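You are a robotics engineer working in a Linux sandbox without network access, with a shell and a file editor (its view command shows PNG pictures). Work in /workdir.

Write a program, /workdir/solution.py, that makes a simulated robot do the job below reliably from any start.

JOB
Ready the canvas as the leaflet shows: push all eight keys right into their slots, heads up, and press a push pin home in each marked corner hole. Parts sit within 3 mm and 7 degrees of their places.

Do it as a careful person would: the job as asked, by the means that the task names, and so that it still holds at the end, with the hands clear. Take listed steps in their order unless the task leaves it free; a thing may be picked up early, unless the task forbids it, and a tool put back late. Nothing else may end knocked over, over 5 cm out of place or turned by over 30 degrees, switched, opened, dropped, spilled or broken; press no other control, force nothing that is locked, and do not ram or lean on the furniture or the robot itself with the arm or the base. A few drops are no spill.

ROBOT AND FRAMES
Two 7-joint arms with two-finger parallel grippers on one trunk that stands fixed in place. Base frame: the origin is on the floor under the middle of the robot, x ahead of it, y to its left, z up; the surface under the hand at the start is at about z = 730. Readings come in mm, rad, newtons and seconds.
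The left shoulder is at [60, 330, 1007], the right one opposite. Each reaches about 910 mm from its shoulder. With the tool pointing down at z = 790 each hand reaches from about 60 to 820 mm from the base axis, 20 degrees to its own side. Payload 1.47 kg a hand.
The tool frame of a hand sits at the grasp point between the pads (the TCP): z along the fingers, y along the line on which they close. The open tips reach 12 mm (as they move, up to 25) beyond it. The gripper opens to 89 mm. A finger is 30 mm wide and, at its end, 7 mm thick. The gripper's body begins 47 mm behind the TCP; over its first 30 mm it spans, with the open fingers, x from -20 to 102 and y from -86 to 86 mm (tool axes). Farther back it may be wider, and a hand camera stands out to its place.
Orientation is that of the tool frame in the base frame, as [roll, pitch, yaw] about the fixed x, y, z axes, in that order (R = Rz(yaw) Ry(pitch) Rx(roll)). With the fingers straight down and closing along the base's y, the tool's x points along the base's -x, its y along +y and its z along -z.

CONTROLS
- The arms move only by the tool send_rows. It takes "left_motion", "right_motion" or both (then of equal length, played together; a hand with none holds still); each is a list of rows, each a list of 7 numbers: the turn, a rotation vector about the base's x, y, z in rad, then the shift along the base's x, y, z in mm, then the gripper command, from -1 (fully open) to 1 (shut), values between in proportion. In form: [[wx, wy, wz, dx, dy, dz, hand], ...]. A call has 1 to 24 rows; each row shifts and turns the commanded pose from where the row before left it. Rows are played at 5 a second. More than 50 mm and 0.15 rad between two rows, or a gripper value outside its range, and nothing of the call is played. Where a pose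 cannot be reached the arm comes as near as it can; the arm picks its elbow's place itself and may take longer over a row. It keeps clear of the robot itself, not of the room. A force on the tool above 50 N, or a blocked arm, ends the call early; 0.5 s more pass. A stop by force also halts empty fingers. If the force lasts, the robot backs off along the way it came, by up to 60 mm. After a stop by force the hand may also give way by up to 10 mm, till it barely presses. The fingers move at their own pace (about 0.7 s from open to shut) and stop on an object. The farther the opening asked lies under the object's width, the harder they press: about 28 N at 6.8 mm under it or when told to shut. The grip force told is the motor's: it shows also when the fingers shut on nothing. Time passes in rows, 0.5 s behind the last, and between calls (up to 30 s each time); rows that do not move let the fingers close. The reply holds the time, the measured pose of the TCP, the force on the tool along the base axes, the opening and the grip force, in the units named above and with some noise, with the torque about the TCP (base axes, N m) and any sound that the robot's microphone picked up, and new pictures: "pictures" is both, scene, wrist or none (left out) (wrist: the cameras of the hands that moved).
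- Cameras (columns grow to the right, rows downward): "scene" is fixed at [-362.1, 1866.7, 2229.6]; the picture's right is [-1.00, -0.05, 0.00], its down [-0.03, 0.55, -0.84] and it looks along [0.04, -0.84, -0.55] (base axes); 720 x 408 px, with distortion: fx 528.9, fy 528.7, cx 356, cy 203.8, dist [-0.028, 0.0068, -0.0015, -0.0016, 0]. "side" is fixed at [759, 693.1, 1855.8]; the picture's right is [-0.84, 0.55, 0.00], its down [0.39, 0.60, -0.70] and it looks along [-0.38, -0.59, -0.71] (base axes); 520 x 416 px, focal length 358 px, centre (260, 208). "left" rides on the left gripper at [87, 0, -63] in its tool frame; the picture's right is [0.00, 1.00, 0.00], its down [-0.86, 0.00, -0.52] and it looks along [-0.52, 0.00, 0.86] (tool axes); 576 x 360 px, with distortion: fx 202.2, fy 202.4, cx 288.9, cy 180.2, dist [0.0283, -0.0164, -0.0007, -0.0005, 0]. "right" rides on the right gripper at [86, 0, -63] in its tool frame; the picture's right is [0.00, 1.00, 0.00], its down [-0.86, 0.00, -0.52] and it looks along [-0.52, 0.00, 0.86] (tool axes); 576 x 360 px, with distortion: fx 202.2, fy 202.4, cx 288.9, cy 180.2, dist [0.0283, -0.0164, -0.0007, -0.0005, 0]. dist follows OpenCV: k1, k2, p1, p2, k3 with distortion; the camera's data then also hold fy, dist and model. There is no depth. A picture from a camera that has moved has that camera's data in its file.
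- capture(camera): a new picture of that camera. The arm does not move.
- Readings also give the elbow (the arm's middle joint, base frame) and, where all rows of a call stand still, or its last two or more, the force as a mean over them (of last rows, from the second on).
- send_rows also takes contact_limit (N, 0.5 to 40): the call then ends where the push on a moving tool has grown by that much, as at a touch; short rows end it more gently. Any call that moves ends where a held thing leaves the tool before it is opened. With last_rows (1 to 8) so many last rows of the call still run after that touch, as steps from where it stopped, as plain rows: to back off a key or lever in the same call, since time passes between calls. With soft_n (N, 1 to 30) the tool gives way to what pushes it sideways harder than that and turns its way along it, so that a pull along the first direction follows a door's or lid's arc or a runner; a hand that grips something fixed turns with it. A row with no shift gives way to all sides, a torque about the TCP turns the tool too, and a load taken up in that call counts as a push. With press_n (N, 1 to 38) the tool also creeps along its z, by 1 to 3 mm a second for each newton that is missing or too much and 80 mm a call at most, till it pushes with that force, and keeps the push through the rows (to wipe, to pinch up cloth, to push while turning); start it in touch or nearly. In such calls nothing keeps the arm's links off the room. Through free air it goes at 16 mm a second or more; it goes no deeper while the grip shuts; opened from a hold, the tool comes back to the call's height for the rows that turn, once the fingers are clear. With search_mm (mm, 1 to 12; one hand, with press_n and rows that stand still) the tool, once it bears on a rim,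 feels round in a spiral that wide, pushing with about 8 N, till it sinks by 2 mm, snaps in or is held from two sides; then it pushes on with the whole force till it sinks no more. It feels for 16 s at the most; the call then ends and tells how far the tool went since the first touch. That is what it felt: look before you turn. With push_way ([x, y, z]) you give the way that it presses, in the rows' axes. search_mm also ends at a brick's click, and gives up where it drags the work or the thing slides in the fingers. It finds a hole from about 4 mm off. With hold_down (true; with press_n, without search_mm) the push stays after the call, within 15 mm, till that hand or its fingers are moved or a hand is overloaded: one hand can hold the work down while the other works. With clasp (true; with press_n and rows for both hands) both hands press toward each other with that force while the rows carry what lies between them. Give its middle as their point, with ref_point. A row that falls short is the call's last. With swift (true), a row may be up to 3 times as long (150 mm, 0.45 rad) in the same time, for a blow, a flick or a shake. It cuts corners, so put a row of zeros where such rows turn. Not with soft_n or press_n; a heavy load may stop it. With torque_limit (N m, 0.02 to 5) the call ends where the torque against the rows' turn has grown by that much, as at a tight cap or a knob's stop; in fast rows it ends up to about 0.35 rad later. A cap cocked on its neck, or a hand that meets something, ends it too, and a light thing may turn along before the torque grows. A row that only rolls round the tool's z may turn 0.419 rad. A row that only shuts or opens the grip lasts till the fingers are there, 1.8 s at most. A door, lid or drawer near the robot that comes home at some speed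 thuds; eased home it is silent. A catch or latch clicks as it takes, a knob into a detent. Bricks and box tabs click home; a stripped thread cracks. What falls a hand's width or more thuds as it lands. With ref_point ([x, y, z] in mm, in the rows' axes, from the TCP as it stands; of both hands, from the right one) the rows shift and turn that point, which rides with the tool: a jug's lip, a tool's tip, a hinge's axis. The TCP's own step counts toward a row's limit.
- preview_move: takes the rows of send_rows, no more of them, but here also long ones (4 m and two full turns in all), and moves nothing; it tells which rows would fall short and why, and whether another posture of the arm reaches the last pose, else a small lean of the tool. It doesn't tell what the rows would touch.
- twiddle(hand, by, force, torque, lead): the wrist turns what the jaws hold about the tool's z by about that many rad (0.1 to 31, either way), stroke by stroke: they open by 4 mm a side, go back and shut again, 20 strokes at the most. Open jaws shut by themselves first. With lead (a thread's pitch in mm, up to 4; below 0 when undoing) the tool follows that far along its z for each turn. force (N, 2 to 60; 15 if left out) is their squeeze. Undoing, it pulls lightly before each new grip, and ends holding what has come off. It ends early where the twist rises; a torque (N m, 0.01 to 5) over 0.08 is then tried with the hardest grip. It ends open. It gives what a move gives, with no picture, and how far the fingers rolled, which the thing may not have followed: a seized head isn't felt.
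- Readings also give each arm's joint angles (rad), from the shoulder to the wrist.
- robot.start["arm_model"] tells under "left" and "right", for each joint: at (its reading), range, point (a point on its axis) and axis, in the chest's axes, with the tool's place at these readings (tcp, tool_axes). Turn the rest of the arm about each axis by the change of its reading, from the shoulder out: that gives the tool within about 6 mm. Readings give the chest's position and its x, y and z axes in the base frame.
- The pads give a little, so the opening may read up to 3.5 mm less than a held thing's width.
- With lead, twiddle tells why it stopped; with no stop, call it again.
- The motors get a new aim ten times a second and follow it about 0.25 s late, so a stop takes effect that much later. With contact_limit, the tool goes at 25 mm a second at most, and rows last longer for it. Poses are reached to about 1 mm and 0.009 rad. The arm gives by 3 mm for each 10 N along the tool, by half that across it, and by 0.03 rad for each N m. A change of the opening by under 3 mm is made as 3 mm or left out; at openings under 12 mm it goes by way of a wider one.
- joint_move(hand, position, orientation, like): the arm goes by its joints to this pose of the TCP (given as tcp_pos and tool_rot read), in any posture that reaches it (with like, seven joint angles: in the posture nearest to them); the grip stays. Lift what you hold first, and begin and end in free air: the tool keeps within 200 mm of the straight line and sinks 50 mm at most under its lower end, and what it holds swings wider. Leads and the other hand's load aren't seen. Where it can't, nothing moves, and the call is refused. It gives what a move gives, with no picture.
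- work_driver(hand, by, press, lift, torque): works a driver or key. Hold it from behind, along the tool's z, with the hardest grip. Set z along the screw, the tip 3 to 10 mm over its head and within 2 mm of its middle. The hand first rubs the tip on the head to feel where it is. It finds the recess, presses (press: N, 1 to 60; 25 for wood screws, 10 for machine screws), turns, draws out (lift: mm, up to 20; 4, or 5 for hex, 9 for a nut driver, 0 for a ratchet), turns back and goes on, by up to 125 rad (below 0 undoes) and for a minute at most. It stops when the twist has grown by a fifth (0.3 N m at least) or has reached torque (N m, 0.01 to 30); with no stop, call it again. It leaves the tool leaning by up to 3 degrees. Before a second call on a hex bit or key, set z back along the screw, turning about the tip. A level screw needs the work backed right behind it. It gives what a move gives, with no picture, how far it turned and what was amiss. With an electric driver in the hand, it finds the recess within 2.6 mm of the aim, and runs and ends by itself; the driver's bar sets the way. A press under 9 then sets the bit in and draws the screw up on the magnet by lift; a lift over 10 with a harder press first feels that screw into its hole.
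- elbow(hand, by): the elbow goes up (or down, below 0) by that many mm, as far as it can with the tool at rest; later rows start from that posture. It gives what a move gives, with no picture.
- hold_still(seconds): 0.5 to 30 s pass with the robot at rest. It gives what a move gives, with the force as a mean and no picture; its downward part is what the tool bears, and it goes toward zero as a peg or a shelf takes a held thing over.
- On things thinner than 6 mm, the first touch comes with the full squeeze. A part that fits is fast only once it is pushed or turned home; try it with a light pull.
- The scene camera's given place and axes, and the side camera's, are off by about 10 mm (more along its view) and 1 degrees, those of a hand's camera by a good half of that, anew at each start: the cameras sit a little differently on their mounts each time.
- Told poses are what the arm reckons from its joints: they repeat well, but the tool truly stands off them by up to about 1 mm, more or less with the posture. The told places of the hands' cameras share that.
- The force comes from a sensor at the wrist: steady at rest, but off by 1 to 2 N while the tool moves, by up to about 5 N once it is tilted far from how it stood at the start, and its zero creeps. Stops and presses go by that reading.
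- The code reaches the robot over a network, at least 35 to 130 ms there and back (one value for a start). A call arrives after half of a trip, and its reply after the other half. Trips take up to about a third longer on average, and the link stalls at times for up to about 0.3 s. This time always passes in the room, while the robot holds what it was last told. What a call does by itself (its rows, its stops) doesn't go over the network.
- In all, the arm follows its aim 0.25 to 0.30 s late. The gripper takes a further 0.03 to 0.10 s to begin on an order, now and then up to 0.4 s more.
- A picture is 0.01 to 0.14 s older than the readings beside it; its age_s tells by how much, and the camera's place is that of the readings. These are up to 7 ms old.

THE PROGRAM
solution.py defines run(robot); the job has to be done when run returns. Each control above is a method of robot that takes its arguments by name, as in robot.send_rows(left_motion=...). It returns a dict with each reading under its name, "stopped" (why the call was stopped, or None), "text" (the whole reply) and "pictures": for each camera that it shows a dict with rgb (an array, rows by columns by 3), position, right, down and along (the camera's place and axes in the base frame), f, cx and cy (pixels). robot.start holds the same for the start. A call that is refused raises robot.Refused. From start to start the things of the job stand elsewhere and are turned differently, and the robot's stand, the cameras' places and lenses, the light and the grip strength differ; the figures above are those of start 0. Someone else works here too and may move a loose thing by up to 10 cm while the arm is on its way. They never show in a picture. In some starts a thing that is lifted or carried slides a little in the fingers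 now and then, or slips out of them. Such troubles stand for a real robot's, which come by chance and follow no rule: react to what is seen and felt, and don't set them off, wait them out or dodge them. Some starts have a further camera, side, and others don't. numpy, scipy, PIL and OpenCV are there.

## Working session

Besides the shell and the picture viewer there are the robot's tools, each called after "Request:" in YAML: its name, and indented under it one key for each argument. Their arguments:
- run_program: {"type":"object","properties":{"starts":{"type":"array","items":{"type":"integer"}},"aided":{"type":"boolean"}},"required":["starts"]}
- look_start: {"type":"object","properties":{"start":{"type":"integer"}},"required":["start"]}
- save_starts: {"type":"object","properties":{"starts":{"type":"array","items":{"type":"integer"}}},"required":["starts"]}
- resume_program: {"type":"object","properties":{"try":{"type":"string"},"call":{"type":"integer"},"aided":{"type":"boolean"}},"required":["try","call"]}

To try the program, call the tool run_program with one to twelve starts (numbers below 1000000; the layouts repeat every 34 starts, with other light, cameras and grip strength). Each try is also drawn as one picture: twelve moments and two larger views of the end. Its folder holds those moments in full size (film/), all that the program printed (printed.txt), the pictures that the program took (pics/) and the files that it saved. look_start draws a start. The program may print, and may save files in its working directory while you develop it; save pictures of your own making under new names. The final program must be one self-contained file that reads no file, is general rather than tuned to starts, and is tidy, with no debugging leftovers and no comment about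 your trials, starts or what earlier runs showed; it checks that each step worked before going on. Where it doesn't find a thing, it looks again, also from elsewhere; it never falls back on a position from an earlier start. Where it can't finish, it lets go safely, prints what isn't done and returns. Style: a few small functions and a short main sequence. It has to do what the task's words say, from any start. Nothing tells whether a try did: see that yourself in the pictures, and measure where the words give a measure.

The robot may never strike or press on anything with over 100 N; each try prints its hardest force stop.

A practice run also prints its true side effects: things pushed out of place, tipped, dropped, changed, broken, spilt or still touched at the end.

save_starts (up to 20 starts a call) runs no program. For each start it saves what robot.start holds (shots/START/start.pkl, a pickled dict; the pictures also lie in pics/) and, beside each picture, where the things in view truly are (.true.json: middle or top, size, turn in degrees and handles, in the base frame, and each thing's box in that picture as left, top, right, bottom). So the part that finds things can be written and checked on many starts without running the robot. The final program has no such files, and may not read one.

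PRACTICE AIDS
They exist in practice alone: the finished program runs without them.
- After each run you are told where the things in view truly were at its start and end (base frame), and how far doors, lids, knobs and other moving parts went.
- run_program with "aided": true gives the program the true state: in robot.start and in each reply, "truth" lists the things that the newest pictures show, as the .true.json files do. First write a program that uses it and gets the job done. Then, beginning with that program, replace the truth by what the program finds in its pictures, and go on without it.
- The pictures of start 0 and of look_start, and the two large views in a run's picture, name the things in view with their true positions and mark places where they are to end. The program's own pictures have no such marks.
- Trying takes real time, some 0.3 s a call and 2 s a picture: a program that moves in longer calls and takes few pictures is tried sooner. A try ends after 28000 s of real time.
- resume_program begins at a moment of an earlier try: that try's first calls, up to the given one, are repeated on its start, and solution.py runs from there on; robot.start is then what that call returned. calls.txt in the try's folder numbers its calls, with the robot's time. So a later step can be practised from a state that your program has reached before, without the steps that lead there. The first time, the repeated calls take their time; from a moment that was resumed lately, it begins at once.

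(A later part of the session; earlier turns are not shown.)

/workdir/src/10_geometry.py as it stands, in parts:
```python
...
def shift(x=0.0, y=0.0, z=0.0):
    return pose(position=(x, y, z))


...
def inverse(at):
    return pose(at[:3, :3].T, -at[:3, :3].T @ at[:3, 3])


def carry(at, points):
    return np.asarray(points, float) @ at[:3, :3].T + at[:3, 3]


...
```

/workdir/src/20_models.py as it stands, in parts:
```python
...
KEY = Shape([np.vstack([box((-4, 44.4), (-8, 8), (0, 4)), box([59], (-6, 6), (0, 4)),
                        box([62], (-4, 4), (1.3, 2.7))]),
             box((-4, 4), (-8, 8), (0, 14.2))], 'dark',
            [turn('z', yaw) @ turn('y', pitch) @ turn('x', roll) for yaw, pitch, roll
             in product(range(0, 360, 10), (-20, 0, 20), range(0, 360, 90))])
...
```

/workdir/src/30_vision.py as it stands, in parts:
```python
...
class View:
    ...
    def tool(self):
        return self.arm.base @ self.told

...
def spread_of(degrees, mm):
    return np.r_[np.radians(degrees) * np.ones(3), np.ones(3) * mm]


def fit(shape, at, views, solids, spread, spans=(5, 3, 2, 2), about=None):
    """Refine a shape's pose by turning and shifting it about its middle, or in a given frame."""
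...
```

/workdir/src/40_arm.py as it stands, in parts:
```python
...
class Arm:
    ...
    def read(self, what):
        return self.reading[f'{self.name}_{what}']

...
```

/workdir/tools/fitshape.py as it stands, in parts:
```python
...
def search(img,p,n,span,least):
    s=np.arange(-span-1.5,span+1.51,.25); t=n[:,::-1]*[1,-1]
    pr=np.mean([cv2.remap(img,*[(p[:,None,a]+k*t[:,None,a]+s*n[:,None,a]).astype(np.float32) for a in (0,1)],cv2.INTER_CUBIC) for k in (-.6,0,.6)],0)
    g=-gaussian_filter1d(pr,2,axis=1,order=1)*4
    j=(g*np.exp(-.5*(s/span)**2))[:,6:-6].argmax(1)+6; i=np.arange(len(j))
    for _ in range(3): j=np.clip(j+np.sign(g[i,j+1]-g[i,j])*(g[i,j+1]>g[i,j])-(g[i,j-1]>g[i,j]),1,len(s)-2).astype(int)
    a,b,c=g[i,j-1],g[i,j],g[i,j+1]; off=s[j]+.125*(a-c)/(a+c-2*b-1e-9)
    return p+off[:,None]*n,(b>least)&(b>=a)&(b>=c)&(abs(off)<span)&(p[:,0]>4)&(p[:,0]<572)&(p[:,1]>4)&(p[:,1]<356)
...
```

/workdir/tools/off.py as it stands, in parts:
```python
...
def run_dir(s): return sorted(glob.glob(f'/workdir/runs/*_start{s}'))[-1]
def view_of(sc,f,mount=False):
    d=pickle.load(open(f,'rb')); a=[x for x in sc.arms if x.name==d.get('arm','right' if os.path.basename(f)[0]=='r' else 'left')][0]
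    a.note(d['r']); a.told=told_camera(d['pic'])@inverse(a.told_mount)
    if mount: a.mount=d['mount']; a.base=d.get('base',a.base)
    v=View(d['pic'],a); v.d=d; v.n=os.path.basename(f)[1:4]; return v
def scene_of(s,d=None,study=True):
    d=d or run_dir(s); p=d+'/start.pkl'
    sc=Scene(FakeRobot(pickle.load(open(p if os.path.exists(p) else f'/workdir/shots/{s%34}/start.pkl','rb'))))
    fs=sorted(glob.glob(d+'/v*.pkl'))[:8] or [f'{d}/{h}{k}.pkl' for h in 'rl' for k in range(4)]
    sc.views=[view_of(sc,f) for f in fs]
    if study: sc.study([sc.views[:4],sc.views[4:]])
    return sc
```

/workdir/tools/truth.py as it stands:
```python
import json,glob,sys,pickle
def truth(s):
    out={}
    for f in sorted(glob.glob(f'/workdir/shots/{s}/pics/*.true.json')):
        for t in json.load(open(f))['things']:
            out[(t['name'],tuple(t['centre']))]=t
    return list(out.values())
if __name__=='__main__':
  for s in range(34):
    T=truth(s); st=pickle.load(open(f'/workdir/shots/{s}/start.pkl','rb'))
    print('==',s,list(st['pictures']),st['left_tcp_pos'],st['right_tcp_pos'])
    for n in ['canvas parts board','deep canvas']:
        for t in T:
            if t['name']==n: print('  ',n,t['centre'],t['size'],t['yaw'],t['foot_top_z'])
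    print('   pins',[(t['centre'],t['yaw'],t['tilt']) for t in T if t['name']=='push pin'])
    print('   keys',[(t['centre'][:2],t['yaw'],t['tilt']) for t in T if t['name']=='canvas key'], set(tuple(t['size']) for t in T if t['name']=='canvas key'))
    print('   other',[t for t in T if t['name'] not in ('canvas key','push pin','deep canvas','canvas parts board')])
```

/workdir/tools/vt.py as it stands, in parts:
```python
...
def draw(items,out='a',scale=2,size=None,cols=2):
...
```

View /workdir/view/a.png

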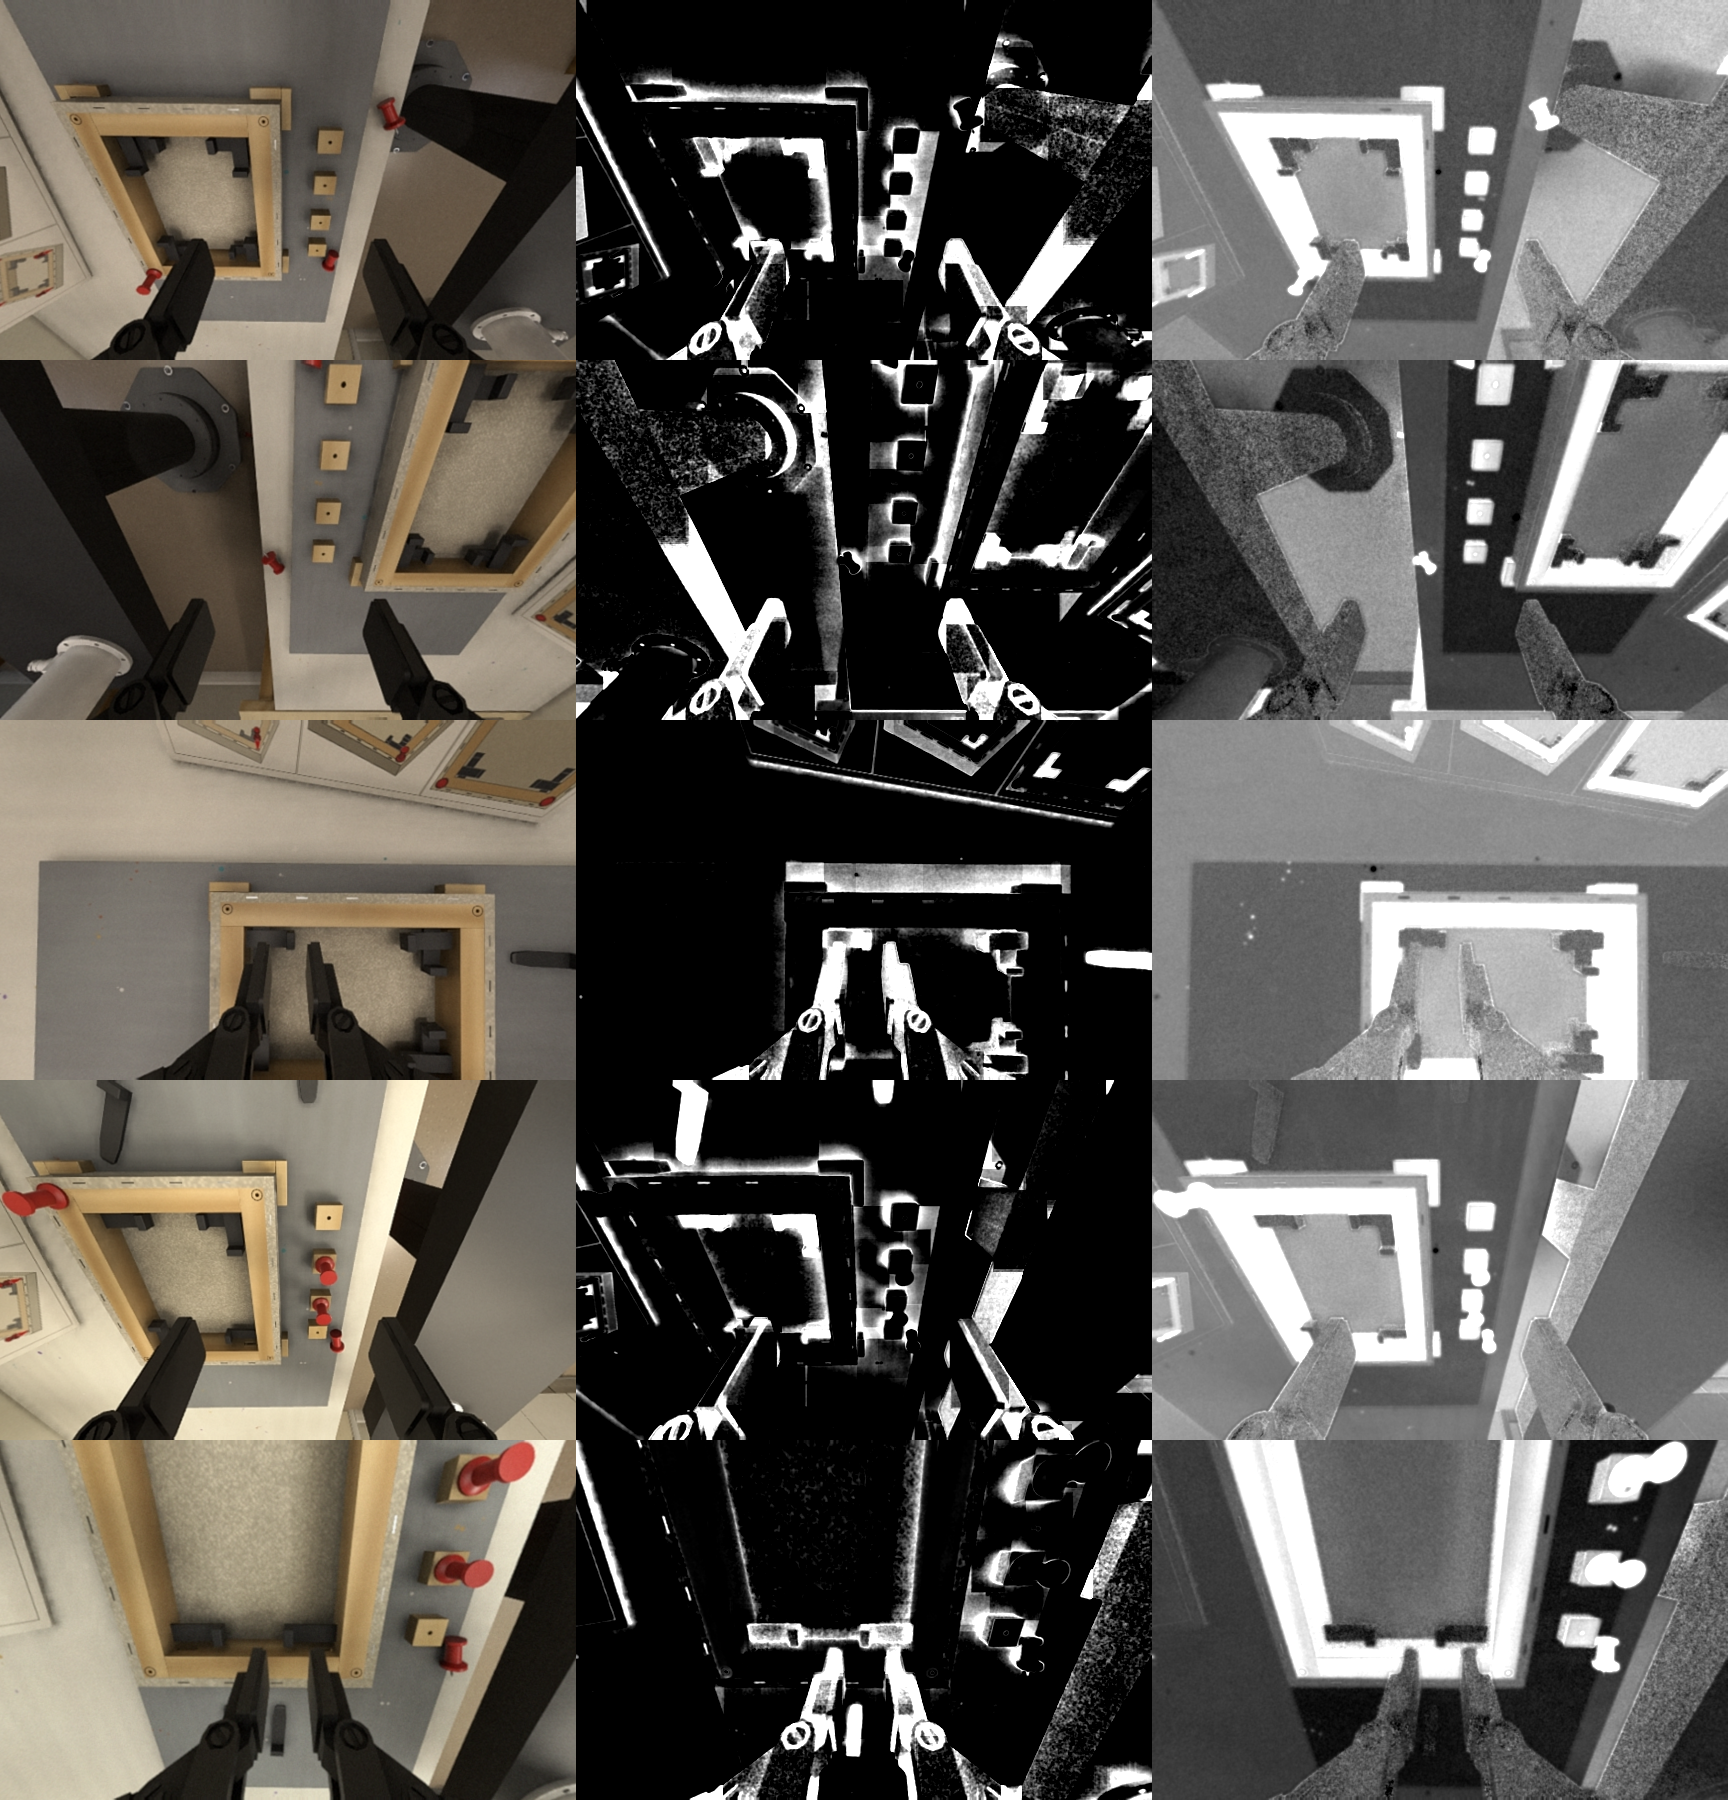

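```bash
cd /workdir && cat > /tmp/t.py <<'EOF'
exec(open('/workdir/tools/off.py').read())
import re
log=lambda *a:None; find_parts=lambda *a:[]
W=[(1/3,1/3,1/3),(1,0,0),(1.5,0,-.5),(2,0,-1),(3,0,-2),(2,.5,-1.5)]
for s in (102,109):
    d=run_dir(s); sc=scene_of(s,d,True); L=open(d+'/log.txt').read().split('\n')
    ns=[int(re.search(r'v(\d+)',a).group(1)) for a,b in zip(L,L[1:]) if ' load ' in b]
    for n in ns:
        v=view_of(sc,f'{d}/v{n:03}.pkl')
        if v.d['load'][0]!='key': continue
        at0=v.tool@v.d['load'][1]; rgb=cv2.GaussianBlur(np.float32(v.rgb),(0,0),.6); rgb/=rgb.mean(axis=(0,1)); o=[]
        for w in W:
            v.layers['dark']=-rgb@np.float32(w)
            at,score=fit(KEY,at0,[v],(),spread_of((.5,8,.5),(2,.3,2)),(10,6,4,3,2,2),about=v.tool@shift(z=20))
            e=inverse(at0)@at; o.append('%.2f %5.1f %4.1f %4.1f'%(score,np.degrees(e[2,1]),*carry(e,(62,0,2))[1:]-(0,2)))
        print(s,n,' | '.join(o))
EOF
python3 /tmp/t.py
```

```text
102 9 1.00   0.6  1.2  0.4 | 1.00   0.8  1.3  0.5 | 1.00   0.8  1.3  0.4 | 1.00   1.0  1.4  0.5 | 0.95   1.4  1.6  0.8 | 1.00   1.1  1.4  0.6
102 12 1.00   1.0  1.4  0.5 | 1.00   1.0  1.4  0.4 | 1.00   1.0  1.4  0.4 | 1.00   0.9  1.4  0.4 | 1.00   0.9  1.3  0.3 | 1.00   0.8  1.3  0.4
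102 23 1.00  -1.2 -0.1 -0.4 | 1.00  -1.2 -0.1 -0.4 | 1.00  -1.3 -0.1 -0.4 | 1.00  -1.5 -0.2 -0.5 | 1.00  -1.8 -0.3 -0.6 | 1.00  -1.6 -0.2 -0.5
102 33 1.00   0.1  0.1  0.1 | 1.00   0.1  0.1  0.1 | 1.00   0.1  0.1  0.1 | 1.00   0.2  0.1  0.1 | 1.00   0.4  0.1  0.1 | 1.00   0.3  0.1  0.1
102 44 1.00   0.8  0.2 -0.5 | 1.00   0.9  0.2 -0.5 | 1.00   0.9  0.2 -0.5 | 1.00   0.9  0.2 -0.5 | 0.99   0.8  0.2 -0.5 | 1.00   0.9  0.2 -0.5
102 47 0.99   0.1  0.7  0.1 | 0.99   0.1  0.7  0.0 | 0.99   0.1  0.7  0.0 | 1.00   0.1  0.7 -0.0 | 0.99   0.3  0.8 -0.1 | 1.00   0.3  0.7 -0.0
102 58 1.00  -0.5  0.5 -0.2 | 1.00  -0.5  0.5 -0.2 | 1.00  -0.3  0.5 -0.2 | 1.00  -0.1  0.6 -0.2 | 1.00   0.5  0.7 -0.3 | 1.00  -0.1  0.6 -0.3
102 68 1.00   0.4 -1.0 -0.2 | 1.00   0.4 -1.0 -0.2 | 1.00   0.4 -0.9 -0.3 | 1.00   0.4 -0.9 -0.3 | 1.00   0.3 -0.8 -0.4 | 1.00   0.4 -0.9 -0.3
102 78 1.00  -1.0  0.5 -0.1 | 1.00  -1.0  0.5 -0.1 | 1.00  -0.8  0.5 -0.1 | 1.00  -0.8  0.5 -0.1 | 1.00  -0.7  0.6 -0.2 | 1.00  -0.8  0.5 -0.1
102 88 0.83  -2.5  0.2 -0.3 | 0.85  -2.5  0.2 -0.3 | 0.86  -2.5  0.1 -0.3 | 0.87  -2.5  0.1 -0.3 | 0.87  -2.6  0.1 -0.3 | 0.87  -2.6  0.1 -0.3
102 100 0.55  -1.2  0.8 -0.1 | 0.56  -1.1  0.8 -0.1 | 0.56  -1.0  0.8 -0.1 | 0.59  -1.0  0.8 -0.1 | 0.68  -9.8  0.9 -0.2 | 0.60  -9.7  0.9 -0.2
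102 110 0.47  -3.4  1.3 -0.0 | 0.42  -4.6  1.3 -0.1 | 0.45  -7.1  1.3 -0.1 | 0.48  -7.5  1.3 -0.1 | 0.51  -4.4  1.3 -0.2 | 0.50  -7.4  1.3 -0.1
102 120 0.99   1.0  0.2 -0.3 | 0.99   1.0  0.2 -0.3 | 0.99   1.0  0.2 -0.3 | 0.99   1.0  0.2 -0.3 | 1.00   1.0  0.1 -0.4 | 0.99   1.1  0.2 -0.3
102 131 0.91   1.3  0.1 -0.5 | 0.91   1.3  0.1 -0.5 | 0.92   1.2  0.1 -0.5 | 0.93   1.1  0.1 -0.4 | 0.94   1.0  0.1 -0.4 | 0.93   1.1  0.1 -0.4
102 141 0.92   1.4  0.1 -0.8 | 0.92   1.4  0.1 -0.8 | 0.93   1.4  0.1 -0.8 | 0.94   1.4  0.1 -0.8 | 0.94   1.3  0.1 -0.8 | 0.94   1.4  0.1 -0.8
102 151 0.92   0.3 -0.4 -0.9 | 0.93   0.3 -0.4 -0.9 | 0.94   0.3 -0.4 -0.9 | 0.94   0.4 -0.4 -0.9 | 0.94   0.1 -0.4 -0.9 | 0.94   0.4 -0.3 -1.0
102 161 0.62   0.7 -1.6 -0.8 | 0.63   0.7 -1.5 -0.8 | 0.66   0.7 -1.5 -0.9 | 0.69   0.7 -1.5 -0.9 | 0.71   0.8 -1.4 -0.9 | 0.69   0.8 -1.5 -0.9
102 164 1.00   0.6  1.4  0.3 | 1.00   0.6  1.4  0.3 | 1.00   0.7  1.4  0.3 | 1.00   0.8  1.4  0.3 | 1.00   1.0  1.5  0.3 | 1.00   0.7  1.4  0.4
109 18 1.00   0.7 -0.5  0.6 | 1.00   0.7 -0.5  0.6 | 0.90   1.9 -0.4  0.8 | 0.82   5.3  1.4  3.0 | 0.84   5.6  1.5  3.1 | 0.84   5.4  1.4  3.1
109 21 1.00   1.0 -0.0  0.3 | 1.00   0.9 -0.0  0.3 | 0.98   1.3 -0.0  0.3 | 0.98   1.4 -0.1  0.2 | 1.00   1.0 -0.2  0.1 | 1.00   1.1 -0.1  0.2
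109 32 1.00   0.4 -0.0  0.1 | 1.00   0.4 -0.0  0.1 | 1.00   0.4 -0.1  0.0 | 1.00   0.5 -0.1  0.0 | 1.00   0.6 -0.1 -0.0 | 1.00   0.7 -0.1  0.0
109 42 1.00  -1.9 -0.6  0.8 | 1.00  -2.0 -0.6  0.8 | 1.00  -2.0 -0.7  0.7 | 1.00  -2.0 -0.7  0.7 | 1.00  -1.8 -0.7  0.6 | 1.00  -2.0 -0.7  0.7
109 52 1.00  -0.1  0.2  0.2 | 1.00  -0.1  0.1  0.2 | 1.00  -0.1  0.1  0.2 | 1.00  -0.0  0.1  0.2 | 1.00   0.0  0.0  0.1 | 1.00  -0.1  0.1  0.2
109 62 1.00   1.1 -0.1  0.0 | 1.00   1.0 -0.1  0.0 | 1.00   1.0 -0.1  0.0 | 1.00   0.8 -0.1  0.0 | 0.82  -9.4  1.8 -0.4 | 0.83  -9.3  1.9 -0.4
109 73 1.00   1.6 -0.6 -0.5 | 1.00   1.5 -0.6 -0.5 | 1.00   1.4 -0.6 -0.5 | 1.00   1.3 -0.6 -0.5 | 0.89  -8.5  0.9 -0.9 | 0.87  -8.4  0.8 -0.9
109 83 1.00  -2.6 -0.0  0.0 | 1.00  -2.8 -0.1  0.0 | 1.00  -3.3 -0.1 -0.0 | 1.00  -4.1 -0.1 -0.1 | 0.84 -10.0  0.9 -0.4 | 1.00  -5.3 -0.0 -0.2
109 102 0.91  -6.8  0.7  1.0 | 0.94  -6.8  0.6  0.9 | 0.97  -6.8  0.6  0.9 | 0.98  -6.8  0.6  0.9 | 1.00  -6.7  0.5  0.8 | 0.99  -6.7  0.6  0.9
109 137 0.85   1.3  0.6 -0.1 | 0.86   1.3  0.6 -0.1 | 0.89   1.4  0.6 -0.1 | 0.92   1.5  0.6 -0.1 | 0.94   1.4  0.6 -0.1 | 0.93   1.5  0.6 -0.1
109 164 0.70   3.7  0.7 -0.4 | 0.73   3.8  0.7 -0.4 | 0.78   4.1  0.7 -0.4 | 0.81   4.2  0.7 -0.4 | 0.85   4.4  0.7 -0.4 | 0.83   4.3  0.7 -0.4
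```

```bash
cd /workdir && cat > /tmp/t.py <<'EOF'
exec(open('/workdir/tools/off.py').read())
log=lambda *a:None; find_parts=lambda *a:[]; D=[]
for s,ns in ((102,(100,110,161)),(109,(102,164,83))):
    d=run_dir(s); sc=scene_of(s,d,True)
    for n in ns:
        v=view_of(sc,f'{d}/v{n:03}.pkl'); at0=v.tool@v.d['load'][1]
        at,score=fit(KEY,at0,[v],(),spread_of((.5,8,.5),(2,.3,2)),(10,6,4,3,2,2),about=v.tool@shift(z=20))
        D.append((v,[(KEY,at)]))
draw(D,scale=4,size=(600,420),cols=3)
EOF
python3 /tmp/t.py
```

```text
(no output)
```

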